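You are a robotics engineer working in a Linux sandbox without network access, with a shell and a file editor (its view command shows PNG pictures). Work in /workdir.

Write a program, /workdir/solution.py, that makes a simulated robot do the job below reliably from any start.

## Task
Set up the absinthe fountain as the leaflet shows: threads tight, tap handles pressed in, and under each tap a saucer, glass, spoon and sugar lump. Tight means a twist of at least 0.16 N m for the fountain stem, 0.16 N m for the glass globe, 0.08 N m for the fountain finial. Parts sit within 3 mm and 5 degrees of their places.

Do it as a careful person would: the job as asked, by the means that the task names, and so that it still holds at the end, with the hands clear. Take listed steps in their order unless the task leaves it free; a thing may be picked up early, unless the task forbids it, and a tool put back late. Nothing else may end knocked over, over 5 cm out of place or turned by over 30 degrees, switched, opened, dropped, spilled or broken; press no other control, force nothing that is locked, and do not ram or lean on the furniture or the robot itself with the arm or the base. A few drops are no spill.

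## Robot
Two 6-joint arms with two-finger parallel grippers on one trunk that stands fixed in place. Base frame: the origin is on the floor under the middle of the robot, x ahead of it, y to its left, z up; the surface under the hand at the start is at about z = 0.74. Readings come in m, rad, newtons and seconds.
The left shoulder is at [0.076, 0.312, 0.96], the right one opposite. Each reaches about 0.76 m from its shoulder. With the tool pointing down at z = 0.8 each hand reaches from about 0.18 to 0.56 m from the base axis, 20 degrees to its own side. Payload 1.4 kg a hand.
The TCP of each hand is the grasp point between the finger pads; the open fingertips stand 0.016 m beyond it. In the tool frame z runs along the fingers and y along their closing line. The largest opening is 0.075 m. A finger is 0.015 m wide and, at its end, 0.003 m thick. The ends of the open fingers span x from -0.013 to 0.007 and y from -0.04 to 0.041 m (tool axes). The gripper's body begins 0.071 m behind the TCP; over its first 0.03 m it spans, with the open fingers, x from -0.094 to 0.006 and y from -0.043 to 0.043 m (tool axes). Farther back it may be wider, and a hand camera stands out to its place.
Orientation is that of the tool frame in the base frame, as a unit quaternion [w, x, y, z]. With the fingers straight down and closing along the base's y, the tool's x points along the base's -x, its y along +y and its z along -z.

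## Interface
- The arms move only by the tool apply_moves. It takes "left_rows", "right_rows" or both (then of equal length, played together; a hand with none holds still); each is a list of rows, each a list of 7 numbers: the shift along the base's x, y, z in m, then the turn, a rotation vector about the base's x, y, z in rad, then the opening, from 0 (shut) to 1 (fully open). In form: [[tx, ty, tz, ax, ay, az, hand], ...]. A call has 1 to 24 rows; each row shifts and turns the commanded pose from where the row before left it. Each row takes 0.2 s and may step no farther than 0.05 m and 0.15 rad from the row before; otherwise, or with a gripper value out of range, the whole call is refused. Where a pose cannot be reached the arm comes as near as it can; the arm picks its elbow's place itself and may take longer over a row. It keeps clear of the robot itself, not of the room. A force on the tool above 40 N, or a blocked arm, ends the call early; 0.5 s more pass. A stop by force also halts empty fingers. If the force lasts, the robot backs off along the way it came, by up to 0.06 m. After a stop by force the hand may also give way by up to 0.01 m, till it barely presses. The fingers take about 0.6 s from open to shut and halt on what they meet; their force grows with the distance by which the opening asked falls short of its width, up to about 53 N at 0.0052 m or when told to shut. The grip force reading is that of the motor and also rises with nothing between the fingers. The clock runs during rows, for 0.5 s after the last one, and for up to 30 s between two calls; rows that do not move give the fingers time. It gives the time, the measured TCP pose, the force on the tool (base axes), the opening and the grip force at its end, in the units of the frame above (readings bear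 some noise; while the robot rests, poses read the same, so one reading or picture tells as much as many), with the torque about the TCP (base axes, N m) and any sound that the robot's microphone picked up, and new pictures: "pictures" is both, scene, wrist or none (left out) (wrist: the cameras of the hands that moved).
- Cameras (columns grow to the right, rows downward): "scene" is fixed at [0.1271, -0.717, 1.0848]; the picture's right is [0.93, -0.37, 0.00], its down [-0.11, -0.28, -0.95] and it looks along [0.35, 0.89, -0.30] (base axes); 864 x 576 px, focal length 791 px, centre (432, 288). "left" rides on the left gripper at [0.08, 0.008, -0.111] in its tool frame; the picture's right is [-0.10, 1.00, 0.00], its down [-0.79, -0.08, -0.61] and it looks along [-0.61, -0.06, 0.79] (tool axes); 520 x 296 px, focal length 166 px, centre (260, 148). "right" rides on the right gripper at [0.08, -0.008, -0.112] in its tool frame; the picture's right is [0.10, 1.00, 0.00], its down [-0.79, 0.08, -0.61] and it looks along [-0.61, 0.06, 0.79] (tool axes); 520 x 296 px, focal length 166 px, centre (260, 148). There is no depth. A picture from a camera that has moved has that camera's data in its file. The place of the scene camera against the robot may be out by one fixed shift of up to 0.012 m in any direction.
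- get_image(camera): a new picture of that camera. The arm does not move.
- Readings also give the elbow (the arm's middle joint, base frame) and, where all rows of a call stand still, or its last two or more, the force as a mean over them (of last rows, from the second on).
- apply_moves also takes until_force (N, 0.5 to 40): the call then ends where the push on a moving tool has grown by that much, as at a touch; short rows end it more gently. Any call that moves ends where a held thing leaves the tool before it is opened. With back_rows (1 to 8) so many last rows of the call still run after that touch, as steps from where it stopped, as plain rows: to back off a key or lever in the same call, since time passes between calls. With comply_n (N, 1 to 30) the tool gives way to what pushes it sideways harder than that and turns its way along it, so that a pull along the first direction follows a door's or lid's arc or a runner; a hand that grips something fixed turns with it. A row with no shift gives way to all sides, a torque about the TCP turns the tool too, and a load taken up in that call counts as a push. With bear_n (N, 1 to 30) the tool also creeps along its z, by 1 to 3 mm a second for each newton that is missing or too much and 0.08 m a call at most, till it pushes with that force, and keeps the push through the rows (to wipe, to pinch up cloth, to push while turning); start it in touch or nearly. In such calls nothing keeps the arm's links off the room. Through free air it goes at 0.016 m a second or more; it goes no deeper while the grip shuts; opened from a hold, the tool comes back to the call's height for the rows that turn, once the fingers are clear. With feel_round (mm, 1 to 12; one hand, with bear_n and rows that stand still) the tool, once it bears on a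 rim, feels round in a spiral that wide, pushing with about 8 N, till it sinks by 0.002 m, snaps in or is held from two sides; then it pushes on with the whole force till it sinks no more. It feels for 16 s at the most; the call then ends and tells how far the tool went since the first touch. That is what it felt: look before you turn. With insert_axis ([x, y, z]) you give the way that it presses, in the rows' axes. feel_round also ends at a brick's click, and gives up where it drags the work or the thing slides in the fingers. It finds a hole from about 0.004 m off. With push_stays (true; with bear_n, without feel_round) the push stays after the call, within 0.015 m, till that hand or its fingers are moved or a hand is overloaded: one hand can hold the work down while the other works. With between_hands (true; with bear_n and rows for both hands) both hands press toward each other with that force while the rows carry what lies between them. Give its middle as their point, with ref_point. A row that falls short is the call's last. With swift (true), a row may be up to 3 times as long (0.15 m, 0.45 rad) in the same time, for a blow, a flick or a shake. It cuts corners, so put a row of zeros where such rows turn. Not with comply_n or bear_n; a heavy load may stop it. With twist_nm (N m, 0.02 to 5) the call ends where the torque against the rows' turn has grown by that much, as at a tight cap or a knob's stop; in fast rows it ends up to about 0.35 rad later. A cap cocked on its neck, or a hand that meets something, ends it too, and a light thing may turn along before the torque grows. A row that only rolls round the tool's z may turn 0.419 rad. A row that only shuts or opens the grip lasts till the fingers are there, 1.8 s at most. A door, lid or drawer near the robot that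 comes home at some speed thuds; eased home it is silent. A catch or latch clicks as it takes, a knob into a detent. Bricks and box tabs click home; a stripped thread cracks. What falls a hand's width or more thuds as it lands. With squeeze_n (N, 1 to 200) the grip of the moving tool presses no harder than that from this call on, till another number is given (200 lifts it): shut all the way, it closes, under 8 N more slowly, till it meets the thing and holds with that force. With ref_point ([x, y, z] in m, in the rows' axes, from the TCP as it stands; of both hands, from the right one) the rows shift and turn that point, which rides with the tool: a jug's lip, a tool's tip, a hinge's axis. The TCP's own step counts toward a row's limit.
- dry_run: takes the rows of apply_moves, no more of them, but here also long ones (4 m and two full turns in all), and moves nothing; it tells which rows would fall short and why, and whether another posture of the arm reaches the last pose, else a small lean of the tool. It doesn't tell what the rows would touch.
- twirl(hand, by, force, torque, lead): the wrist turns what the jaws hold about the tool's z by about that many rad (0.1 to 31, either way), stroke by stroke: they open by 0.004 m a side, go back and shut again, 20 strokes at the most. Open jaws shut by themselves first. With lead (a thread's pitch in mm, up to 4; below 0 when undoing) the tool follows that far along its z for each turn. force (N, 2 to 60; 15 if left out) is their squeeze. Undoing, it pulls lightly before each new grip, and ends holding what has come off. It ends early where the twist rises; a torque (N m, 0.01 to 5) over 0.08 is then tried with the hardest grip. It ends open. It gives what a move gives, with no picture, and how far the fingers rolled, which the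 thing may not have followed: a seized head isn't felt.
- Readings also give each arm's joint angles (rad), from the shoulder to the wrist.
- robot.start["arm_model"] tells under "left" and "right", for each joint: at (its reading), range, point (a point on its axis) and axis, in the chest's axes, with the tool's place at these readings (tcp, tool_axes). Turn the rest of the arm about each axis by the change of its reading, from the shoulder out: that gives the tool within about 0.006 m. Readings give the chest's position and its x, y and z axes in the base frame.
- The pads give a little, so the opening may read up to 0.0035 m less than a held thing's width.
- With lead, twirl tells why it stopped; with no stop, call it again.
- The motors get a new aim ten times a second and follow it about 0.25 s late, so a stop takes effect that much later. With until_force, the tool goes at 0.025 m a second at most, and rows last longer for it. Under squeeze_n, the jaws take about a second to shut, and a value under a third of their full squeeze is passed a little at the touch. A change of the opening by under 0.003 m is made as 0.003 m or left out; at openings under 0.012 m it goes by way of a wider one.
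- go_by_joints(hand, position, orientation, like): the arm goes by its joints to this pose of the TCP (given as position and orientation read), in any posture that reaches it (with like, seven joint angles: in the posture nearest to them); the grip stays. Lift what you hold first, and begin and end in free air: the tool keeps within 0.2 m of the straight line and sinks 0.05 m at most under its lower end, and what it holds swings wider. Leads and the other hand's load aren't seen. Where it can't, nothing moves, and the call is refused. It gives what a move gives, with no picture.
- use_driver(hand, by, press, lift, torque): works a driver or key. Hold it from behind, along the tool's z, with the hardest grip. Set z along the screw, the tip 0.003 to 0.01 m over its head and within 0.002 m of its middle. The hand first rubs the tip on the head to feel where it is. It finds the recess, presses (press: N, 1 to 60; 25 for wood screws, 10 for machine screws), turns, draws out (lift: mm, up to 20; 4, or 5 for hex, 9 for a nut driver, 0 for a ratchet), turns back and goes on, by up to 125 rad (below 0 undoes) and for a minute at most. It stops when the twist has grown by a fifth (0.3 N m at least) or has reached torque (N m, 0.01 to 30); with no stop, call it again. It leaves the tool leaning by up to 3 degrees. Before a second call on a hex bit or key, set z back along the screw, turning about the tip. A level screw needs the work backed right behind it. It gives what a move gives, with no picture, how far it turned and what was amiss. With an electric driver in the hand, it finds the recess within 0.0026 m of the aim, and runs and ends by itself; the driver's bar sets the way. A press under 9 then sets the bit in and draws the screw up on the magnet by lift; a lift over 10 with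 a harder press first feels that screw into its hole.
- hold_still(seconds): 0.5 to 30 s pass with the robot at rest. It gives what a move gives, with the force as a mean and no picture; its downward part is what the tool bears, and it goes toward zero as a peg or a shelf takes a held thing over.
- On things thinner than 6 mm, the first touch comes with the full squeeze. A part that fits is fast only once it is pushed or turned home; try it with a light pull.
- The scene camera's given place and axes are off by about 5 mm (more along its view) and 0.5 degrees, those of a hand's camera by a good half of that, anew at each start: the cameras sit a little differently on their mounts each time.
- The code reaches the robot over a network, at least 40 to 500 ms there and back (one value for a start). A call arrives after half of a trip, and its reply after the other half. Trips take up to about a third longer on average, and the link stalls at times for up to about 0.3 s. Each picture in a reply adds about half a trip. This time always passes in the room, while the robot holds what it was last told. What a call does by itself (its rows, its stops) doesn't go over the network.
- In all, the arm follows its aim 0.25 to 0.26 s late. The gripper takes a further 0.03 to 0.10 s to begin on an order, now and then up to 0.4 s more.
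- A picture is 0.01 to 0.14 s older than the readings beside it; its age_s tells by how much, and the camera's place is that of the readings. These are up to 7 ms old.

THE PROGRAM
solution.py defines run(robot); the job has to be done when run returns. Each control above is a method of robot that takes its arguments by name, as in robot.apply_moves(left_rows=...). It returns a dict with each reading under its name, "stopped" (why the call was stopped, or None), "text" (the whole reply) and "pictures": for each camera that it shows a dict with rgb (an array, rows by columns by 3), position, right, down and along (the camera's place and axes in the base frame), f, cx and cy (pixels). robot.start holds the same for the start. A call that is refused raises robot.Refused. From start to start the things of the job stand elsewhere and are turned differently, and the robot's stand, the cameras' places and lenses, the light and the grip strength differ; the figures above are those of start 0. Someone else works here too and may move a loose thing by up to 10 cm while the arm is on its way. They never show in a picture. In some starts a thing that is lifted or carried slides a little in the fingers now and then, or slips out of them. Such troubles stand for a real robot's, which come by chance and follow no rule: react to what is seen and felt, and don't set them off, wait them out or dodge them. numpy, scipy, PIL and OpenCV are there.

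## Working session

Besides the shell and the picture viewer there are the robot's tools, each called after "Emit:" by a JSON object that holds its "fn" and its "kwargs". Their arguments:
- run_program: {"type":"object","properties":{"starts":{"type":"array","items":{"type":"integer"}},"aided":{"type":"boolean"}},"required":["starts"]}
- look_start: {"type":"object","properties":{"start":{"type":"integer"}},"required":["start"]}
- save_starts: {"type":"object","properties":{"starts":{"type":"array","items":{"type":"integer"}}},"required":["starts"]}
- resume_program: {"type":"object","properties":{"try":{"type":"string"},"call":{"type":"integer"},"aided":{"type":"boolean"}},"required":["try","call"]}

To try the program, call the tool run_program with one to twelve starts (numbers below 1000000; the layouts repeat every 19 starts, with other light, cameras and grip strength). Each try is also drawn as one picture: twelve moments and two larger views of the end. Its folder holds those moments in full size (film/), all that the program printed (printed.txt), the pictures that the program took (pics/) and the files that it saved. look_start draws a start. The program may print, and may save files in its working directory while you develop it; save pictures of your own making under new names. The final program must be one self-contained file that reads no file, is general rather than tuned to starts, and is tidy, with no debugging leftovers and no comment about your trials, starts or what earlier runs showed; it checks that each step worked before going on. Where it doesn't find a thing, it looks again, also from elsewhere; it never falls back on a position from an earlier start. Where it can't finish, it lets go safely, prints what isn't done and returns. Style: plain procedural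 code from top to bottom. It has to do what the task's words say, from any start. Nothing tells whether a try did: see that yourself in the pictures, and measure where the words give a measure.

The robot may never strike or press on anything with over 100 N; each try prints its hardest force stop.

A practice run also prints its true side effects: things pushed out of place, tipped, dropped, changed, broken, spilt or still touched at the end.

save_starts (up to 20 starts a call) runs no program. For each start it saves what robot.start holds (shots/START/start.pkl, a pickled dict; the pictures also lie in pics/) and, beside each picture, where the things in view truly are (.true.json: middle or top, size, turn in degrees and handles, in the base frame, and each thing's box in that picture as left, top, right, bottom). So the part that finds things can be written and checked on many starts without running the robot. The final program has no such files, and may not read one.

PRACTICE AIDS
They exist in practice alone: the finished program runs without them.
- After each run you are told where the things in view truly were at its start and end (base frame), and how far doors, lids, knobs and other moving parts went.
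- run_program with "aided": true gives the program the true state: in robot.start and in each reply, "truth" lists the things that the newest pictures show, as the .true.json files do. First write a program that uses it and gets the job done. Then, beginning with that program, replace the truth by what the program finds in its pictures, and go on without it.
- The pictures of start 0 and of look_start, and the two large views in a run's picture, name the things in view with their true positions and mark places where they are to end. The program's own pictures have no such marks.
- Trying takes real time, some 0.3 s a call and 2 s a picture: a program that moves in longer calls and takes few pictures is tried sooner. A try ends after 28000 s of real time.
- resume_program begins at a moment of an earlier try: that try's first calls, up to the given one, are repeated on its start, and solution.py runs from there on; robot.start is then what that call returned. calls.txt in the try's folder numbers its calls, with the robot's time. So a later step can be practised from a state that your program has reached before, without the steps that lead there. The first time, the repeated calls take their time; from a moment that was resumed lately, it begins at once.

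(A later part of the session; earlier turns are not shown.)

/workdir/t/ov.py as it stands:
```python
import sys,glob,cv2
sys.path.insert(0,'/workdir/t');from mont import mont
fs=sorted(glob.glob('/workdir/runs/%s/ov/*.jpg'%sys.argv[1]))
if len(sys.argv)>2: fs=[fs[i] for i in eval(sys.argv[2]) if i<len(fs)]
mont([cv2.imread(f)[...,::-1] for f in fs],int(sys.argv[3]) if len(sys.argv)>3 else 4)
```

```bash
cd /workdir/src; cat handle.py job.py; cat ../t/h.py ../t/x17.py
```

```text
SQUEEZE = {"stem": 60, "bar": 40, "washer": 6, "globe": 35, "glass": 40, "sugar": 6}


def joints_for(hand, T):
    q, reach = solve(hand, T)
    if np.min(reach) < -0.03:
        raise Trouble(f"a pose is out of the {hand} arm's reach")
    return q


def set_fingers(hand, opening, **options):
    send(hand, [aimed(hand)] * 3, opening, **options)


def reach_round(thing, hand, grip, way, from_afar=True):
    """Brings the open fingers round a thing, looking at it anew on the way there."""
    park(other(hand))
    thing.pose, S.gap[hand], views = way.place, grip.opening, []
    back = -(way.place @ grip.frame)[:3, 2]
    shifts = way.empty[-1] + np.array([0.05 * (back + up()), 0.07 * up(), 0.07 * back, 0.03 * (back + up())])
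    q, reach = solve(hand, shifted(way.place @ grip.frame, shifts))
    for shift in [*shifts[(reach > 0) & (clearance(hand, q) > 0.02) & from_afar][:1], way.empty[-1]]:
        travel(hand, joints_for(hand, shifted(thing.pose @ grip.frame, shift)))
        views.append(look(hand))
        check_place(thing, views)
        if norm(carry(thing.pose, grip.contact) - carry(way.place, grip.contact)) > 0.008 or difference(thing.shape, way.place, thing.pose)[1] > 0.12:
            raise Trouble(f"the {thing.name} lies otherwise than was thought")
    settle(hand, joints_for(hand, shifted(thing.pose @ grip.frame, way.empty[-1])), tolerance=0.0015)
    follow(hand, joints_for(hand, shifted(thing.pose @ grip.frame, np.r_[way.empty[::-1], [np.zeros(3)]])), 0.3)
    settle(hand, joints_for(hand, thing.pose @ grip.frame), tolerance=0.0015)
    check_place(thing, views + [snap(hand)], 0.002)
    settle(hand, joints_for(hand, thing.pose @ grip.frame))


def has_hold(hand, width):
    return max(width - 0.005, 0.4 * width) < gap(hand) < width + 0.005


def withdraw(hand, opening, shifts):
    """Opens the fingers and draws them straight away."""
    T = tool(hand)
    set_fingers(hand, opening)
    follow(hand, solve(hand, shifted(T, shifts))[0], 0.3)


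def pick(thing, move):
    hand, grip = move.hand, move.grip
    reach_round(thing, hand, grip, move.start)
    set_fingers(hand, 0, squeeze_n=SQUEEZE.get(thing.kind, 30))
    log("  shut, expected %.1f" % (grip.width * 1000), felt(hand))  # dev
    if not has_hold(hand, grip.width):
        withdraw(hand, grip.opening, move.start.empty)
        raise Trouble(f"the fingers did not close on the {thing.name}")
    T, grip.width = tool(hand), gap(hand)
    thing.in_hand = inv(T) @ thing.pose
    thing.in_hand[1, 3] -= carry(thing.in_hand, grip.contact)[1]
    thing.hand, thing.grip, thing.parent, S.held[hand] = hand, grip, None, thing
    follow(hand, solve(hand, shifted(T, move.start.loaded))[0], 0.3)
    check_hold(thing, [look(hand)])


def over(thing, place, heights):
    """Joint angles that hold a thing at heights over a place."""
    return joints_for(thing.hand, shifted(place, np.multiply.outer(heights, up())) @ inv(thing.in_hand))


def height_over(thing, place):
    return (world_pose(thing)[:3, 3] - place[:3, 3]) @ up()


def lower(thing, place, height, tolerance=0.0008):
    """Brings a held thing's foot straight up or down, and then precisely, to a height over a place; tells whether it met nothing."""
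    follow(thing.hand, over(thing, place, np.linspace(height_over(thing, place), height, 5)[1:]), 0.25)
    return settle(thing.hand, over(thing, place, height), thing.in_hand[:3, 3], tolerance)


def lift_off(thing, place, height, why):
    follow(thing.hand, over(thing, place, np.linspace(height_over(thing, place), height, 8)[1:]), 0.25)
    raise Trouble(f"the {thing.name} {why}")


def feel_in(thing, place, mouth):
    """Presses a held thing lightly on the mouth that it rests on and moves it round in a spiral till it sinks.

    It gives the place as it was felt, or None.
    """
    hand = thing.hand
    for turn in range(5):
        angles = (turn - 1 + np.linspace(0, 1, 15)[1:]) * 2 * np.pi if turn else np.zeros(3)
        offsets = 0.00022 * angles[:, None] * np.c_[np.cos(angles), np.sin(angles)] @ S.table[:3, :2].T
        q = joints_for(hand, shifted(place, offsets + mouth * up()) @ inv(thing.in_hand))
        send(hand, motor_aim(hand, q, 2.5, place[:3, 3]))
        log("  feel", turn, (world_pose(thing)[:3, 3] - place[:3, 3]) * 1000, "mouth %.1f" % (mouth * 1000), felt(hand))  # dev
        if height_over(thing, place) < mouth - 0.0025:
            aside = world_pose(thing)[:3, 3] - place[:3, 3] - height_over(thing, place) * up()
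            return shifted(place, 0.7 * aside * (turn > 0 and thing.grip.contact[2] < 0.06))
    return None


def insert(thing, place, mouth):
    """Takes a held thing from just over the mouth down to its place; gives that place as it was felt."""
    hand = thing.hand
    for k, height in enumerate([mouth - 0.004, *np.arange(mouth - 0.018, 0.004, -0.025), 0]):
        follow(hand, over(thing, place, np.linspace(height_over(thing, place), height, 4)[1:]), 0.25 if k else 0.15)
        log("  at %.1f" % (height * 1000), (world_pose(thing)[:3, 3] - place[:3, 3]) * 1000, felt(hand))  # dev
        if height_over(thing, place) > height + (0.005 if k else 0.0015):
            felt_place = feel_in(thing, place, height_over(thing, place) if k else mouth)
            if felt_place is None:
                lift_off(thing, place, mouth + 0.012, "did not go in")
            place = felt_place
    return place


def release(thing, place, way):
    """Leaves a held thing at its place; the weight of a heavy one is handed over before the fingers open."""
    hand, q = thing.hand, over(thing, place, 0.0)
    let_go(thing)
    if thing.shape.mass > 0.1:
        follow(hand, q, 0.25)
    thing.pose = place
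    withdraw(hand, thing.grip.opening, way.empty)


def hover(thing, way):
    """Carries a held thing to the top of its way down."""
    park(other(thing.hand))
    travel(thing.hand, over(thing, way.place, way.loaded[-1] @ up()), 0.8, 0.035)


def check_carried(thing, way, views):
    """Makes sure that a thing over its place still sits in the fingers as it did when its way was planned."""
    check_hold(thing, views)
    shift, turn = difference(thing.shape, way.in_hand, thing.in_hand)
    if shift > 0.008 or turn > 0.12:
        sunk = way.loaded[-1] @ up() - height_over(thing, way.place)
        follow(thing.hand, solve(thing.hand, shifted(tool(thing.hand), np.clip(sunk, 0, 0.03) * up()))[0], 0.3)
        raise Trouble(f"the {thing.name} moved in the fingers")


def put_down(thing, way):
    hand = thing.hand
    hover(thing, way)
    check_carried(thing, way, [look(hand)])
    lower(thing, way.place, 0.0005, 0.0012)
    release(thing, way.place, way)
    check_place(thing, [look(hand)], 0.004)


def post_helper(thing, way, point, parent):
    """Brings the other hand's camera to where it sees a point across the view of the working hand; tells whether it could."""
    hand, helper = thing.hand, other(thing.hand)
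    T = way.place @ inv(thing.in_hand)
    facing = solve(hand, shifted(T, np.array([np.zeros(3), way.empty[-1]])))[0]
    own = carry(tool(hand), S.mount[hand][:3, 3]) - point
    goal = viewpoint(helper, point, 0.35, [own, -own], [parent.name], facing=facing)
    if goal is not None:
        travel(helper, goal)
        send(helper, [aimed(helper)])
    return goal is not None


def align(thing, parent, views):
    """Fits a held thing and what it is to go on together."""
    carried, base = holding(thing), resting(parent)
    fit([carried, base], views)
    note("align", thing, carried, views); note("align", parent, base, views)  # dev
    if not borne_out(parent, base):
        lose(family(parent)[-1], "is not where it was")
    thing.in_hand = carried.place
    shift_thing(parent, base.place)


def inspect(thing, parent, seat, views):
    """Fits a thing that has been left on its seat; gives how far it is off sideways and upward (m), and turned (rad)."""
    placed, base = guess(thing.shape, thing.pose, doubt(thing.pose, 0.003, 0.003, 0.04, 0.08, up()), [thing.name]), resting(parent, 0.001)
    fit([placed, base], views)
    note("inspect", thing, placed, views); note("inspect", parent, base, views)  # dev
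    if not borne_out(thing, placed):
        lose(thing, "is not on its seat")
    thing.pose = parent.pose @ inv(base.place) @ placed.place
    off = thing.pose[:3, 3] - (parent.pose @ seat)[:3, 3]
    log("  off", off * 1000, "%.1f deg" % (difference(thing.shape, parent.pose @ seat, thing.pose)[1] * 57.3))  # dev
    return off - (off @ up()) * up(), off @ up(), difference(thing.shape, parent.pose @ seat, thing.pose)[1]


def press(thing, place):
    """Pushes a held thing home; the push is taken off again within the same move."""
    hand, q = thing.hand, over(thing, place, -0.003)
    for force in FITTINGS[thing.kind].push * np.array([0.5, 0.8, 1.15]):
        send(hand, [motor_aim(hand, q, share * force, place[:3, 3]) for share in np.interp(np.arange(1, 25), [0, 10, 15, 24], [0, 1, 1, 0.05])])
        log("  press", force, (world_pose(thing)[:3, 3] - place[:3, 3]) * 1000, felt(hand))  # dev
        if "click" in S.now["text"]:
            break


def start_thread(thing, place, mouth):
    """Turns a held part onto its thread under a light push, and makes sure that a pull no longer lifts it; gives where it then stands."""
    hand, foot = thing.hand, place[:3, 3]
    places = place @ pose(axis_turn(2, -np.linspace(0, 1, 9)))
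    q = joints_for(hand, places @ inv(thing.in_hand))
    follow(hand, q, 0.3, 5 + 9.81 * thing.shape.mass, foot)
    low = height_over(thing, place)
    log("  turned", (world_pose(thing)[:3, 3] - place[:3, 3]) * 1000, felt(hand))  # dev
    follow(hand, q[-1], 0.25, -3.5, foot)
    log("  pulled", (world_pose(thing)[:3, 3] - place[:3, 3]) * 1000, felt(hand))  # dev
    if height_over(thing, place) > low + 0.003:
        lift_off(thing, places[-1], mouth + 0.012, "did not catch its thread")
    return places


def twist_on(thing, hand):
    """The twist with which a thing resists a clockwise turn; a high one is the mean of three readings."""
    twists = []
    while len(twists) < (3 if sum(twists) > 0.07 else 1):
        if twists:
            send(hand, [aimed(hand)])
        twists.append((S.now[hand + "_moment"] + np.cross(tool(hand)[:3, 3] - thing.pose[:3, 3], S.now[hand + "_force"])) @ up())
    return np.mean(twists)


def tighten(thing):
    """Screws a started part down, stroke by stroke, till it has twice stood firm against well over the twist that it needs."""
    how, stroke = FITTINGS[thing.kind], turning_grip(thing)
    hand, grip, angles, twists, firm = stroke.hand, stroke.grip, stroke.angles, [], 0
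    log("===== tighten", thing.name, hand, "c%.1f" % stroke.cost, grip.contact * 1000, len(stroke.angles), "pitch %.0f" % np.degrees(np.arcsin(-grip.frame[2, 2])))  # dev
    reach_round(thing, hand, grip, stroke)
    push, seat = 10 if thing.kind == "finial" else 1, thing.parent.pose @ thing.seat
    for count in range(int(40 / angles[-1])):
        set_fingers(hand, 0, squeeze_n=min(1.4 / grip.width, 60))
        if not has_hold(hand, grip.width):
            break
        sink = np.clip(0.0002 * angles, 0, max(height_over(thing, seat), 0))
        q = joints_for(hand, thing.pose @ pose(axis_turn(2, -angles), -np.outer(sink, EZ)) @ grip.frame)
        follow(hand, q, 0.8, push, thing.pose[:3, 3])
        twists.append(twist_on(thing, hand))
        log("  stroke", count, "%.2f" % twists[-1], (tool(hand)[:3, 3] - fk(hand, q[-1])[:3, 3]) * 1000, felt(hand))  # dev
        firm += twists[-1] > 1.25 * how.thread + np.clip(np.median(twists), 0, 0.05)
        follow(hand, q[-1], 0.25)
        thing.pose = shifted(thing.pose, -sink[-1] * up())
        set_fingers(hand, grip.opening)
        follow(hand, joints_for(hand, thing.pose @ pose(axis_turn(2, -angles[::-1])) @ grip.frame), 0.9)
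        if firm == 2:
            break
        angles = stroke.angles[:6] if firm and twists[-1] > how.thread else stroke.angles
        settle(hand, joints_for(hand, thing.pose @ grip.frame), tolerance=0.0015, tries=2)
    withdraw(hand, grip.opening, stroke.empty)
    if firm < 2:
        raise Trouble(f"the {thing.name} did not come tight")
    return [hand]


def mount(thing, parent, way):
    """Carries a held thing over its seat, lines it up by sight, and leaves it there; gives the hands that can see it."""
    how, hand = FITTINGS[thing.kind], thing.hand
    relative, mouth = inv(parent.pose) @ way.place, way.loaded[-1] @ up() - 0.012
    hover(thing, way)
    hands = [hand] + [other(hand)] * post_helper(thing, way, way.place[:3, 3] + (mouth + 0.004) * up(), parent)
    for height in (mouth + 0.004, mouth + 0.002):
        views = [snap(each) for each in hands]
        if height > mouth + 0.003 or abs(gap(hand) - thing.grip.width) > 0.0006:
            check_carried(thing, way, views)
        align(thing, parent, views)
        place = parent.pose @ relative
        settle(hand, over(thing, place, height_over(thing, place)), thing.in_hand[:3, 3], 0.002)
        if not lower(thing, place, height, 0.0006) and height_over(thing, place) > height + 0.003:
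            lift_off(thing, place, mouth + 0.02, "met something over its seat")
    if how.feels:
        place = insert(thing, place, mouth)
    else:
        lower(thing, place, 0.0005)
    if how.push:
        place = shifted(place, -how.stop * up())
        press(thing, place)
    if how.thread:
        park(other(hand))
        places = start_thread(thing, place, mouth)
        place, way.empty = places[-1], way.empty @ (places[-1] @ inv(place))[:3, :3].T
    release(thing, place, way)
    return hands
STEPS = [("stem", "plinth", at(z=20)), ("bar", "stem", at(z=210)), ("washer", "bar", at(z=18.4)), ("globe", "bar", at(z=21.4)),
         ("handle 1", "bar", at(86, 0, 8.7)), ("handle 2", "bar", at(-86, 0, 8.7)), ("guard", "globe", at(z=18.6)),
         ("finial", "lid", at(z=28)), ("lid", "globe", at(z=132.4)),
         ("saucer 1", "plinth", at(117.5, 0, 17)), ("saucer 2", "plinth", at(-117.5, 0, 17)),
         ("glass 1", "saucer 1", at(z=4.3)), ("glass 2", "saucer 2", at(z=4.3)),
         ("spoon 1", "glass 1", at(z=124.5, turn=(0, 0, 90))), ("spoon 2", "glass 2", at(z=124.5, turn=(0, 0, 90))),
         ("sugar 1", "spoon 1", at(z=2)), ("sugar 2", "spoon 2", at(z=2))]
STOCK = ["plinth", "leaflet", "saucer 1", "saucer 2", "holder", "bar", "bar stand", "rack", "washer", "washer stand", "lid", "stem", "dish",
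         "finial", "handle 1", "handle 2", "spoon 1", "spoon 2", "globe", "glass 1", "glass 2", "guard", "sugar 1", "sugar 2"]


def take_stock(views):
    """Finds the table and everything on it; what the pictures do not show counts as lost."""
    S.table, S.things = pose(p=TABLE_Z * EZ), {}
    find_table(views)
    for name in STOCK:
        kind, low, high = name.rstrip(" 12"), -TABLE_HALF - 0.02, TABLE_HALF + 0.02
        if kind == "sugar" and not S.things["dish"].lost:
            low, high = carry(inv(S.table), middle(S.things["dish"]))[:2] + np.array([[-0.03], [0.03]])
        result = search(kind, views, low, high)
        thing = add_thing(name, SHAPES[kind], result.place if result else S.table)
        thing.lost = not result or result.score < 0.15
        thing.misses = 4 * thing.lost
        log("  stock", name, "%.2f" % (result.score if result else 0), carry(inv(S.table), middle(thing)) * 1000)  # dev
        if kind in ("plinth", "dish"):
            level_table(views)
    S.fields.clear()
    add_thing("room", SURROUNDINGS, S.table)
    plinth = S.things["plinth"]
    plinth.pose = min(like_places(plinth.shape, plinth.pose), key=lambda place: place[1, 0])


def aside(thing, goal=None, away=None):
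    """Free spots for a thing, the likeliest first: on its way to a goal, or away from a point that is to be cleared."""
    spots = free_spots(thing)
    cost = 4 * norm(spots[:, :3, 3] - middle(thing), axis=1) + 2 * (spots[:, 2, 2] < 0.9) + rng.exponential(0.3, len(spots))
    cost += 10 * (norm(spots[:, :2, 3] - S.things["plinth"].pose[:2, 3], axis=1) < 0.25)
    if goal:
        cost += np.minimum(promise(thing, spots, {hand: hold_costs(hand, thing, goal) for hand in HANDS}), 8)
    if away is not None:
        cost += 10 * (norm(spots[:, :2, 3] - away[:2], axis=1) < 0.22)
    if thing.hand:
        T = spots[:, None] @ like_places(thing.shape, np.eye(4)) @ inv(thing.in_hand)
        low = over_table(thing.hand, T.reshape(-1, 4, 4), np.full(T[..., 0, 0].size, thing.grip.opening)).reshape(T.shape[:2]) < 0
        cost += 20 * ((solve(thing.hand, T)[1] < 0.05) | low).all(1)
    else:
        here = site(thing.shape, thing.pose, count=36)
        cost += np.minimum(promise(thing, spots, {hand: hold_costs(hand, thing, here) for hand in HANDS}), 30)
    return [spot_site(thing, spot) for spot in spots[np.argsort(cost)[:25]]]


def set_aside(thing, goal=None):
    """Puts a held thing down wherever its grip allows."""
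    way = next(filter(None, (landing(thing, spot) for spot in aside(thing, goal))), None)
    if way is None:
        raise Trouble(f"there is no spot to put the {thing.name} down")
    log("===== aside", thing.name, way.place[:3, 3] * 1000)  # dev
    put_down(thing, way)


def blocker_of(thing):
    """The loose part without which the hands get at a thing best, or None."""
    here, gains = site(thing.shape, thing.pose, count=36), {}
    near = [t for t in S.things.values() if t.kind in HOLDS and t is not thing and not t.parent and norm(middle(t) - middle(thing)) < 0.22]
    for each in near:
        each.lost = True
        gains[each.name] = sum(np.exp(-hold_costs(hand, thing, here)[0] / 3).sum() for hand in HANDS) * (1 + middle(each)[2] - middle(thing)[2])
        each.lost = False
    return max(near, key=lambda each: gains[each.name], default=None)


def fetch(thing, goal):
    """Picks a thing up, or first what is in the way of that; gives the site that it is to be carried to."""
    move = plan_move(thing, goal)
    if move is None:
        blocker = blocker_of(thing)
        moves = (plan_move(blocker, spot, 0) for spot in aside(blocker, away=middle(thing))[:3]) if blocker else ()
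        thing, move = blocker, next(filter(None, moves), None)
    if move is None:
        raise Trouble("no grip is within reach")
    log("=====", thing.name, told(move), "final" if move.site is goal else "stop")  # dev
    pick(thing, move)
    return None if move.site is goal else move.site


def advance(thing, parent, seat, plan):
    """Takes the next step that brings a thing onto its seat; tells whether it sits there then."""
    held, how = S.held["left"] or S.held["right"], FITTINGS[thing.kind]
    for each in list(S.things.values()):
        if each.lost:
            relocate(each)
    if thing.parent is None:
        goal = seat_site(thing, parent, seat if how.feels else inv(parent.pose) @ shifted(parent.pose @ seat, -parent.off / 2))
        if held is None:
            plan.stop = fetch(thing, goal)
            return False
        way = landing(held, plan.stop or goal) if plan.stop or held is thing else None
        if way is None:
            set_aside(held, goal if held is thing else None)
        elif plan.stop:
            put_down(held, way)
        if thing.hand is None:
            return False
        hands = mount(thing, parent, way)
    if how.thread:
        thing.parent, thing.seat = parent, seat
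        checkpoint(thing.name + "_started")  # dev
        hands = tighten(thing)
    aside_by, above, turned = inspect(thing, parent, seat, [look(hand) for hand in hands])
    leeway = 1 + 0.08 * plan.troubles
    if not how.thread and (norm(aside_by) > 0.0022 * leeway or abs(above) > 0.0026 * leeway or turned > 0.06 * leeway):
        raise Trouble(f"the {thing.name} sits off its place")
    thing.parent, thing.seat, thing.off = parent, seat, parent.off + aside_by
    thing.pose = shifted(parent.pose @ seat, aside_by)
    return True


def install(name, parent_name, seat):
    thing, parent, plan = S.things[name], S.things[parent_name], Bag(stop=None, troubles=0)
    for _ in range(30):
        try:
            if advance(thing, parent, seat, plan):
                if thing.kind == "finial":
                    del S.things[name]
                    parent.kind, parent.shape = "crowned lid", SHAPES["crowned lid"]
                checkpoint(name.replace(" ", ""))  # dev
                return
        except Trouble as trouble:
            log("TROUBLE", trouble)  # dev
            plan.troubles += 1
            if plan.troubles > 8:
                raise
    raise Trouble(f"the {name} could not be brought to its place")
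import pickle,time,traceback
np.set_printoptions(precision=1,suppress=True,linewidth=220)
START=int(os.getcwd().split('start')[-1].split('_')[0]) if 'start' in os.getcwd() else 0
LOGF=open('log.txt','a');CALLS=[];COUNT=[0];KEPT=[]
def log(*a): print('%5.0f'%S.now['clock'],*a,file=LOGF,flush=True)
class Counted:
    def __init__(s,r): s.r=r;s.start=r.start;s.Refused=r.Refused
    def __getattr__(s,n):
        def f(**k):
            out=getattr(s.r,n)(**k);COUNT[0]+=1
            CALLS.append((COUNT[0],n,k,{a:b for a,b in out.items() if a not in('pictures','arm_model','text')},{h:S.aim[h].copy() for h in HANDS}))
            extra=[l for l in out['text'].split('\n') if l and not l.startswith(('left_','right_','clock','chest','left joints allow','right joints allow','stops so far'))]
            if extra and n!='get_image': log('   #%d'%COUNT[0],n,' | '.join(extra)[:260])
            return out
        return f
def load_state(point):
    d=pickle.load(open(point,'rb'));things=d.pop('things');held=d.pop('held');COUNT[0]=d.pop('count');d.pop('last');S.__dict__.update(d);S.things={}
    for n,t in things.items(): add_thing(n,SURROUNDINGS if n=='room' else SHAPES[t['kind']],t['pose']).__dict__.update(t)
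    for t in S.things.values(): t.parent=S.things.get(t.parent)
    S.held={h:S.things.get(n) for h,n in held.items()}
def restore(robot,point=None):
    begin(Counted(robot))
    if point:
        load_state(point);return
    d=pickle.load(open(f'/workdir/runs/{"006" if START<12 else "008"}_start{START}/survey.pkl','rb'))
    S.offset,S.flex,S.mount=d['offset'],d['flex'],d['mount'];S.things={}
    S.table,P=pickle.load(open(f'/workdir/t/found{START}.pkl','rb'))
    for n,p in P.items(): add_thing(n,SHAPES[n.rstrip(' 12')],p)
    add_thing('room',SURROUNDINGS,S.table)
    pl=S.things['plinth']
    if pl.pose[1,0]>0: pl.pose=pl.pose@at(turn=(0,0,180))
def things_state():
    return {n:{k:(v.name if k=='parent' and v else v) for k,v in t.__dict__.items() if k!='shape'} for n,t in S.things.items() if n=='room' or t.kind in SHAPES}
def checkpoint(name):
    d={k:v for k,v in S.__dict__.items() if k not in('robot','now','views','fields','grips','things','held','pairs')}
    d['things']=things_state();d['held']={h:t and t.name for h,t in S.held.items()};d['count']=COUNT[0];d['last']=S.now if 'pictures' not in S.now else {k:v for k,v in S.now.items() if k!='pictures'}
    pickle.dump(d,open(f'cp_{name}.pkl','wb'));log('checkpoint',name,'call',COUNT[0],'cpu %.0f'%time.process_time())
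SHOTS=[]
def shot(v,items,X,r,label='',skip=()):
    z=unit(X-v.pose[:3,3]);x=unit(np.cross(z,EZ));T=pose(np.stack([x,np.cross(z,x),z],1),X);xs=np.linspace(-r,r,320);ys=xs[30:290];eye=v.pose[:3,3]
    u=np.float32(project(v,carry(T,np.stack([*np.meshgrid(xs,ys),np.zeros((len(ys),len(xs)))],-1)))[0]);im=cv2.remap(v.rgb,u[...,0],u[...,1],cv2.INTER_CUBIC)
    for form,place in items:
        e=edges_in(v,form,place,screens_before(v,carry(place,form.centre),form.size,skip),most=150);d=e.points-eye;L=carry(inv(T),eye+d*(((X-eye)@z)/(d@z))[:,None])
        for a,b,_ in L: cv2.circle(im,(int((a-xs[0])/(xs[1]-xs[0])*16),int((b-ys[0])/(xs[1]-xs[0])*16)),11,(0,255,0),-1,cv2.LINE_AA,4)
    os.makedirs('ov',exist_ok=True);cv2.putText(im,'%d %s'%(len(SHOTS),label),(3,14),0,.45,(255,255,0),1);cv2.imwrite('ov/%03d.jpg'%len(SHOTS),im[...,::-1]);SHOTS.append(label)
def note(what,thing,r,views):
    k=len(SHOTS);os.makedirs('fits',exist_ok=True)
    for v,f in list(zip(views,r.frames))[-2 if what in('align','inspect') else -1:]: shot(v,[(r.form,f@r.place)],carry(f@r.place,r.form.centre),r.form.size*1.15+.006,what+' '+thing.name,r.skip)
    for v in views:
        if not hasattr(v,'saved'): v.saved=len(KEPT);KEPT.append(1);pickle.dump({a:(cv2.imencode('.png',b)[1] if a in('rgb','mask') else b) for a,b in v.__dict__.items()},open('fits/v%03d.pkl'%v.saved,'wb'))
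    pickle.dump(dict(what=what,name=thing.name,start=r.start,place=r.place,prior=r.prior,hand=r.hand,views=[v.saved for v in views],things=things_state(),table=S.table),open('fits/f%03d.pkl'%k,'wb'))
    log('  [%d]'%k,what,thing.name,dpose(r.start,r.place),'sup',(r.each*100).astype(int),r.counts.astype(int))
def dpose(A,B):
    return ('d%s r%s'%((B[:3,3]-A[:3,3])*1000,np.degrees(rotvec(B[:3,:3]@A[:3,:3].T)))).replace('  ',' ').replace('[ ','[')
def felt(hand):
    return 'F%s M%s gap %.1f grip %.0f'%(np.array(S.now.get(hand+'_mean force',S.now[hand+'_force'])),S.now[hand+'_moment'],gap(hand)*1000,S.now[hand+'_grip_force'])
def told(m):
    p=lambda w:np.degrees(np.arcsin(-(w.place@m.grip.frame)[2,2]))
    return '%s c%.1f at %s w%.0f/%.0f p%.0f/%.0f to %s'%(m.hand,m.cost,m.grip.contact*1000,m.grip.width*1000,m.grip.opening*1000,p(m.start),p(m.end),m.end.place[:3,3]*1000)
def run(robot):
    try: main(robot)
    except Exception: log(traceback.format_exc());print(traceback.format_exc()[-600:])
    log('end cpu %.0f'%time.process_time());pickle.dump(CALLS,open('calls.pkl','wb'))
def main(robot):
    cp={3:'025_start3/cp_bar.pkl',0:'025_start0/cp_bar.pkl'}[START]
    restore(robot,'/workdir/runs/'+cp);S.adrift=set(HANDS)
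    for n,p,seat in STEPS[2:6]: install(n,p,seat)
```

```bash
cd /workdir; cat src/find.py | head -260; ls runs/026_start3; python3 t/ov.py 026_start3 "[29,30,31,32,33,34,35,36,43,44,45,46,47,49,52,53]" 4
```

```text
PAINTED = {GOLD: GOLD, WOOD: WOOD, RED: RED, BLUE: BLUE, BLACK: BLACK, WHITE: WHITE, STEEL: WHITE}


def on_table(x, y, yaw, rest):
    return S.table @ pose(axis_turn(2, yaw), np.stack(np.broadcast_arrays(x, y, 0), -1)) @ rest


def up():
    return S.table[:3, 2]


def middle(thing):
    return carry(world_pose(thing), thing.shape.centre)


def grid_over(low, high, step):
    return [np.arange(a, b + step / 2, step) for a, b in zip(low, high)]


def level_warp(view, image, xs, ys, height):
    """What a picture shows at the cells of a level grid over the table, and how far ahead these lie."""
    M = (inv(view.pose) @ S.table)[:3] @ np.array([[xs[1] - xs[0], 0, xs[0]], [0, ys[1] - ys[0], ys[0]], [0, 0, height], [0, 0, 1]])
    H = np.array([[view.f, 0, view.centre[0]], [0, view.f, view.centre[1]], [0, 0, 1]]) @ M
    depth = np.float32(M[2, 0] * np.arange(len(xs)) + M[2, 2]) + np.float32(M[2, 1] * np.arange(len(ys)))[:, None]
    return cv2.warpPerspective(image, H, (len(xs), len(ys)), flags=cv2.INTER_LINEAR | cv2.WARP_INVERSE_MAP), depth


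def cover(mask, view, piece, place):
    pixels, depth = project(view, carry(place @ piece.place, piece.skin[::len(piece.skin) // 500 + 1, :3]))
    if (depth > 0.02).sum() > 3:
        outline = cv2.convexHull(np.int32(pixels[depth > 0.02].round()))
        cv2.polylines(cv2.fillConvexPoly(mask, outline, 1), [outline], True, 1, 3)
    return mask


def open_view(view, paint=None, skip=()):
    """The pixels that show neither an arm nor a known thing of that paint."""
    mask = view.mask.copy()
    pixels, depth = project(view, view.arm[:, :3])
    for (u, v), d, r in zip(pixels[depth > 0.05], depth[depth > 0.05], view.arm[depth > 0.05, 3]):
        cv2.circle(mask, (int(u), int(v)), int(r / d * view.f), 1, -1)
    for thing in S.things.values():
        for piece in thing.shape.pieces:
            if thing.name not in skip and not thing.lost and paint is not None and PAINTED.get(piece.material) == paint:
                cover(mask, view, piece, place_in(view, thing))
    return np.float32(mask == 0)


def paint_layers(views, paint, xs, ys, heights, skip):
    """For each height, how well the pictures agree that the cells of a grid have that paint."""
    sums = np.zeros((len(heights), len(ys), len(xs), 2), np.float32)
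    leaflet = S.things.get("leaflet")
    board = inv(leaflet.pose @ leaflet.shape.pieces[0].place) @ S.table if leaflet else np.eye(4)
    behind = [board[0, 0] * xs + board[0, 1] * ys[:, None] + board[0, 2] * height + board[0, 3] > 0 for height in heights]
    for view in views:
        free = open_view(view, paint, skip)
        screen = cover(np.zeros_like(free), view, leaflet.shape.pieces[0], leaflet.pose) if leaflet else 0 * free
        image = np.dstack([np.float32(likeness(view, np.float32(view.rgb), paint)) * free, free, screen])
        for total, height, far in zip(sums, heights, behind):
            seen, depth = level_warp(view, image, xs, ys, height)
            total += seen[..., :2] * ((depth > 0.04) * (1 - far * seen[..., 2]) / (depth * depth + 0.02))[..., None]
    return sums[..., 0] / (sums[..., 1] + 4)


def yaws_of(form, rest, step):
    upright = rest[2, 2] > 0.999
    if upright and form.folds == 0:
        return np.zeros(1)
    span = 2 * np.pi / (form.folds if upright else 1)
    return np.linspace(0, span, int(np.clip(span * form.size / step, 6, 72)), endpoint=False)


def best_cells(scores, yaws, xs, ys, rest, apart, count):
    """The places at the highest peaks of scores that are given for each yaw and cell."""
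    top = scores.max(0)
    rows, columns = np.nonzero(top == ndimage.maximum_filter(top, 2 * int(apart / (xs[1] - xs[0])) + 1))
    found = []
    for k in np.argsort(-top[rows, columns])[:count]:
        i, j = rows[k], columns[k]
        found.append((float(top[i, j]), on_table(xs[j], ys[i], yaws[scores[:, i, j].argmax()], rest)))
    return found


def paint_scan(form, rest, views, low, high, skip=()):
    """Likely places of a shape on the table, going by its colours."""
    cell = np.clip(form.size / 22, 0.003, 0.007)
    xs, ys = grid_over(low - form.size / 2, high + form.size / 2, cell)
    side = np.arange(-int(form.size / cell) - 4, int(form.size / cell) + 5) * cell
    flat = np.stack(np.meshgrid(side, side), -1).reshape(-1, 2)
    yaws = yaws_of(form, rest, 2.2 * cell)
    scores = np.zeros((len(yaws), len(ys), len(xs)), np.float32)
    heights = carry(rest, form.skin)[:, 2]
    shown = form.normals @ rest[2, :3] > -0.3
    paints = {PAINTED[m] for m in set(form.paints) if m in PAINTED and (form.paints == m).mean() > 0.03}
    for paint in paints:
        pieces = [p for p in form.pieces if PAINTED.get(p.material) == paint]
        own = shown & np.isin(form.paints, [p.material for p in pieces])
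        levels = np.unique(np.round(np.percentile(heights[own], (15, 40, 65, 90)) / 0.003)) * 0.003
        away = np.array([pieces_distance(pieces, carry(inv(rest), np.c_[flat, np.full(len(flat), z)])) for z in levels])
        inside, around = away < 0.53 * cell, (away > 1.3 * cell) & (away < 3.7 * cell)
        masks = np.float32(inside / inside.sum() - 0.8 * around / around.sum()).reshape(len(levels), len(side), -1)
        for layer, mask in zip(paint_layers(views, paint, xs, ys, levels, skip), masks):
            for score, yaw in zip(scores, yaws):
                turn = cv2.getRotationMatrix2D((len(side) // 2,) * 2, -np.degrees(yaw), 1)
                score += cv2.filter2D(layer, -1, cv2.warpAffine(mask, turn, mask.shape)) / len(paints)
    scores[:, :, (xs < low[0]) | (xs > high[0])] = -1
    scores[:, (ys < low[1]) | (ys > high[1])] = -1
    return best_cells(scores, yaws, xs, ys, rest, min(form.size / 2, 0.02), 5)


def edge_field(view):
    """For eight directions, how much more of an edge each pixel is near than its surroundings are; last, if it is in view."""
    if id(view) not in S.fields:
        image = cv2.GaussianBlur(np.float32(view.rgb), (0, 0), 0.6)
        gx, gy = cv2.Sobel(image, -1, 1, 0) / 8, cv2.Sobel(image, -1, 0, 1) / 8
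        xx, yy, xy, light = (cv2.transform(x, THIRDS[None]) for x in (gx * gx, gy * gy, gx * gy, image))
        free, fields = open_view(view), []
        strength = free * (xx + yy) / (xx + yy + (0.5 * view.grain + 0.03 * (light + 20)) ** 2)
        for angle in np.float32(np.arange(8) * np.pi / 4):
            along = np.square(np.square(0.5 + ((xx - yy) * np.cos(angle) + 2 * xy * np.sin(angle)) / (2 * (xx + yy) + 1e-6)))
            near = cv2.GaussianBlur(cv2.dilate(strength * along, np.ones((3, 3))), (0, 0), 1.05)
            fields.append(near - 0.8 * cv2.blur(near, (19, 19)))
        S.fields[id(view)] = view, np.int8(100 * free * np.array(fields + [free]))
    return S.fields[id(view)][1]


def edge_scores(view, form, place, shifts, most=40):
    """How well a picture shows a shape's edges when it is shifted from a place, and how much of them it could show."""
    edges = edges_in(view, form, place, most=most)
    if len(edges.points) <= 8:
        return np.zeros((2,) + shifts.shape[:-1])
    pixels = project(view, edges.points + shifts[..., None, :])[0]
    u, v = np.moveaxis(np.clip(np.rint(pixels), 0, 2 * view.centre).astype(int), -1, 0)
    turn = np.rint(np.arctan2(edges.across[:, 1], edges.across[:, 0]) * 8 / np.pi).astype(int) % 8
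    return np.array([edge_field(view)[turn, v, u].sum(-1), edge_field(view)[8, v, u].sum(-1)])


def edge_scan(form, rest, views, low, high, skip=()):
    """Likely places of a shape on the table, going by its edges."""
    step = np.clip(form.size / 10, 0.002, 0.004)
    xs, ys = grid_over(low, high, step)
    yaws = yaws_of(form, rest, 2.5 * step)
    scores, weights = np.zeros((2, len(yaws), len(ys), len(xs)), np.float32)
    tiles = [(rows, columns) for rows in np.array_split(np.arange(len(ys)), int(np.ptp(ys) / 0.075) + 1)
             for columns in np.array_split(np.arange(len(xs)), int(np.ptp(xs) / 0.075) + 1)]
    centres = [carry(on_table(xs[c].mean(), ys[r].mean(), 0, rest), form.centre) for r, c in tiles]
    chosen = [best_views(views, centre, 7) for centre in centres]
    for view in views:
        own = [tile for tile, some in zip(tiles, chosen) if any(v is view for v in some)]
        for (rows, columns), k in product(own, range(len(yaws))):
            x, y = xs[columns], ys[rows]
            shifts = np.stack(np.meshgrid(x - x.mean(), y - y.mean()), -1) @ S.table[:3, :2].T
            score, weight = edge_scores(view, form, on_table(x.mean(), y.mean(), yaws[k], rest), shifts)
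            scores[k][np.ix_(rows, columns)] += score
            weights[k][np.ix_(rows, columns)] += weight
    return best_cells(scores / (weights + 4000), yaws, xs, ys, rest, min(form.size / 2, 0.02), 5)


def best_views(views, point, count):
    """Near pictures that show a point from different sides."""
    shown = [v for v in views if in_picture(v, *project(v, point), 12) and not behind_hand(v, point)[0]]
    ways = np.array([v.pose[:3, 3] - point for v in shown]).reshape(-1, 3)
    cost, chosen = np.log(norm(ways, axis=1)), []
    if "leaflet" in S.things and shown:
        cost += 2 * blocked(opaque(SHAPES["leaflet"], S.things["leaflet"].pose, -0.005), point + ways, point)
    for _ in range(min(count, len(shown))):
        k = cost.argmin()
        chosen.append(shown[k])
        cost += 0.4 * np.exp((unit(ways) @ unit(ways[k]) - 1) / 0.05)
        cost[k] = np.inf
    return chosen


def paint_agreement(form, place, views, skip=(), hand=None):
    """The share of a shape's visible skin that has the right colour in the pictures."""
    shares, weights = [0.5], [1e-3]
    for view in views:
        seen = place if hand is None else view.tools[hand] @ place
        points, eye = carry(seen, form.skin), view.pose[:3, 3]
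        facing = (unit(eye - points) * (form.normals @ seen[:3, :3].T)).sum(1)
        kept = np.nonzero((facing > 0.4) & in_picture(view, *project(view, points)) & np.isin(form.paints, (GOLD, WOOD, RED, WHITE)))[0]
        kept = kept[::len(kept) // 120 + 1]
        screens = opaque(form, seen) + screens_before(view, carry(seen, form.centre), form.size, skip)
        kept = kept[~blocked(screens, points[kept], eye) & ~behind_arm(view, points[kept])]
        for material in set(form.paints[kept]):
            own = kept[form.paints[kept] == material]
            shares.append(likeness(view, lookup(view.rgb, project(view, points[own])[0][None])[0].astype(np.float32), material).mean())
            weights.append(len(own))
    return np.average(shares, weights=weights)


def intrusion(form, place, skip):
    """How deep a shape at a place would lie in the known things."""
    points = carry(place, form.skin[::3])
    if any(t.shape is form and t.name not in skip and not t.lost and norm(middle(t) - carry(place, form.centre)) < 0.7 * form.size for t in S.things.values()):
        return form.size
    return max(-room_for(points, 0.0, skip), 0)


def confirm(form, start, views, skip=(), shift=0.008):
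    """Fits a shape that rests on the table to the pictures, and scores how well it explains them."""
    views = best_views(views, carry(start, form.centre), 8)
    ranges = [r for r in (0.008, 0.006, 0.004, 0.003, 0.002) if r <= shift] + [0.001, 0.0005]
    result = fit([guess(form, start, doubt(start, shift, 0.0015, 0.01 if start[:3, 2] @ up() > 0.99 else 0.03, 0.3, up()), skip)], views, ranges)
    result.paint = paint_agreement(form, result.place, views, skip)
    result.score = result.support * (1 if GLASS in form.paints else 0.5 + result.paint) * ramp(intrusion(form, result.place, skip), 0.012, 0.005)
    return result


def find_table(views):
    """Finds the table's outline in a picture from above that is put together from the views."""
    xs, ys = grid_over((0.05, -0.7), (0.98, 1.15), 0.004)
    layers = []
    for view in views:
        seen, depth = level_warp(view, np.dstack([np.log(view.rgb * view.balance + 10), open_view(view)]), xs, ys, 0)
        layers.append(np.where((seen[..., 3:] > 0.99) & (np.abs(depth[..., None] - 0.3) < 0.25), seen[..., :3], 9).astype(np.float16))
    layers = np.sort(layers, 0)
    top = np.float32(np.take_along_axis(layers, (layers < 9).sum(0, keepdims=True) // 2, 0)[0])
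    change = top - np.median(top[(np.abs(ys + 0.1) < 0.2)][:, np.abs(xs - 0.5) < 0.2], (0, 1))
    like = np.float32(np.exp(-change.var(2) / 0.04 ** 2 - change.mean(2) ** 2 / 0.5 ** 2))
    beyond = (np.abs(np.stack(np.meshgrid(*grid_over(-TABLE_HALF - 0.12, TABLE_HALF + 0.12, 0.004)), -1)) - TABLE_HALF).max(-1)
    mask = np.float32(-np.sign(beyond) * (np.abs(beyond) < 0.018))
    yaws = rad(np.arange(-10, 10.1, 0.5))
    turns = [cv2.getRotationMatrix2D((mask.shape[1] / 2, mask.shape[0] / 2), -np.degrees(yaw), 1) for yaw in yaws]
    scores = np.array([cv2.filter2D(like, -1, cv2.warpAffine(mask, turn, mask.shape[::-1]), borderType=cv2.BORDER_CONSTANT) for turn in turns])
    start = best_cells(scores, yaws, xs, ys, np.eye(4), 0.05, 1)[0][1]
    S.table = fit([guess(TABLE, start, doubt(start, 0.01, 0.01, 0.02, 0.02))], views, (0.01, 0.008, 0.006, 0.004, 0.003, 0.002, 0.001, 0.001)).place


def search(kind, views, low, high, skip=(), thorough=False):
    """The best fit of a kind of thing within a part of the table, or None."""
    form = SHAPES[kind]
    scan = edge_scan if thorough or kind in ("glass", "guard", "sugar", "globe") else paint_scan
    sought = BALL if kind == "globe" else form
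    proposals = sorted((p for rest in sought.rests for p in scan(sought, rest, views, low, high, skip)), key=lambda p: -p[0])
    starts = [start for value, start in proposals if value > 0.5 * proposals[0][0] and intrusion(sought, start, skip) < 0.02][:4]
    results = sorted((confirm(sought, start, views, skip) for start in starts), key=lambda r: -r.score)
    if results and any(rest[2, 2] < 0.9 for rest in form.rests):
        spots = [carry(inv(S.table) @ r.place, sought.centre)[:2] for r in results[:1 + (sought is BALL)]]
        results = [] if sought is BALL else results
        for spot, rest in product(spots, form.rests):
            near = edge_scan(form, rest, views, spot - form.size / 4, spot + form.size / 4, skip)
            results += [confirm(form, start, views, skip, 0.004) for value, start in near[:2] if value > 0.7 * near[0][0]]
    return max(results, key=lambda r: r.score, default=None)


def level_table(views):
    """Sets the table's plane by the heights at which the things on it are seen."""
    rows = []
    for thing in [t for t in S.things.values() if t.kind in ("plinth", "saucer", "lid", "dish", "holder", "rack", "washer stand", "bar stand", "guard")]:
        result = fit([guess(thing.shape, thing.pose, doubt(thing.pose, 0.004, 0.005, 0.01, 0.03, up()), [thing.name])],
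                     best_views(views, middle(thing), 12), (0.003, 0.002, 0.001, 0.0005))
        thing.pose = result.place
        x, y, z = carry(inv(S.table), result.place[:3, 3])
        rows.append(np.array([1, x, y, z]) / np.sqrt(result.spread[5, 5] + 0.0005 ** 2))
    rows = np.r_[rows, np.diag([100, 200, 200, 0])]
    lift, along_x, along_y = np.linalg.lstsq(rows[:, :3], rows[:, 3])[0]
    S.table = S.table @ pose(rot([along_y, -along_x, 0]), (0, 0, lift))
calls.pkl
calls.txt
cp_globe_started.pkl
cp_washer.pkl
film
film.png
fits
log.txt
ov
pics
printed.txt
solution.py
```

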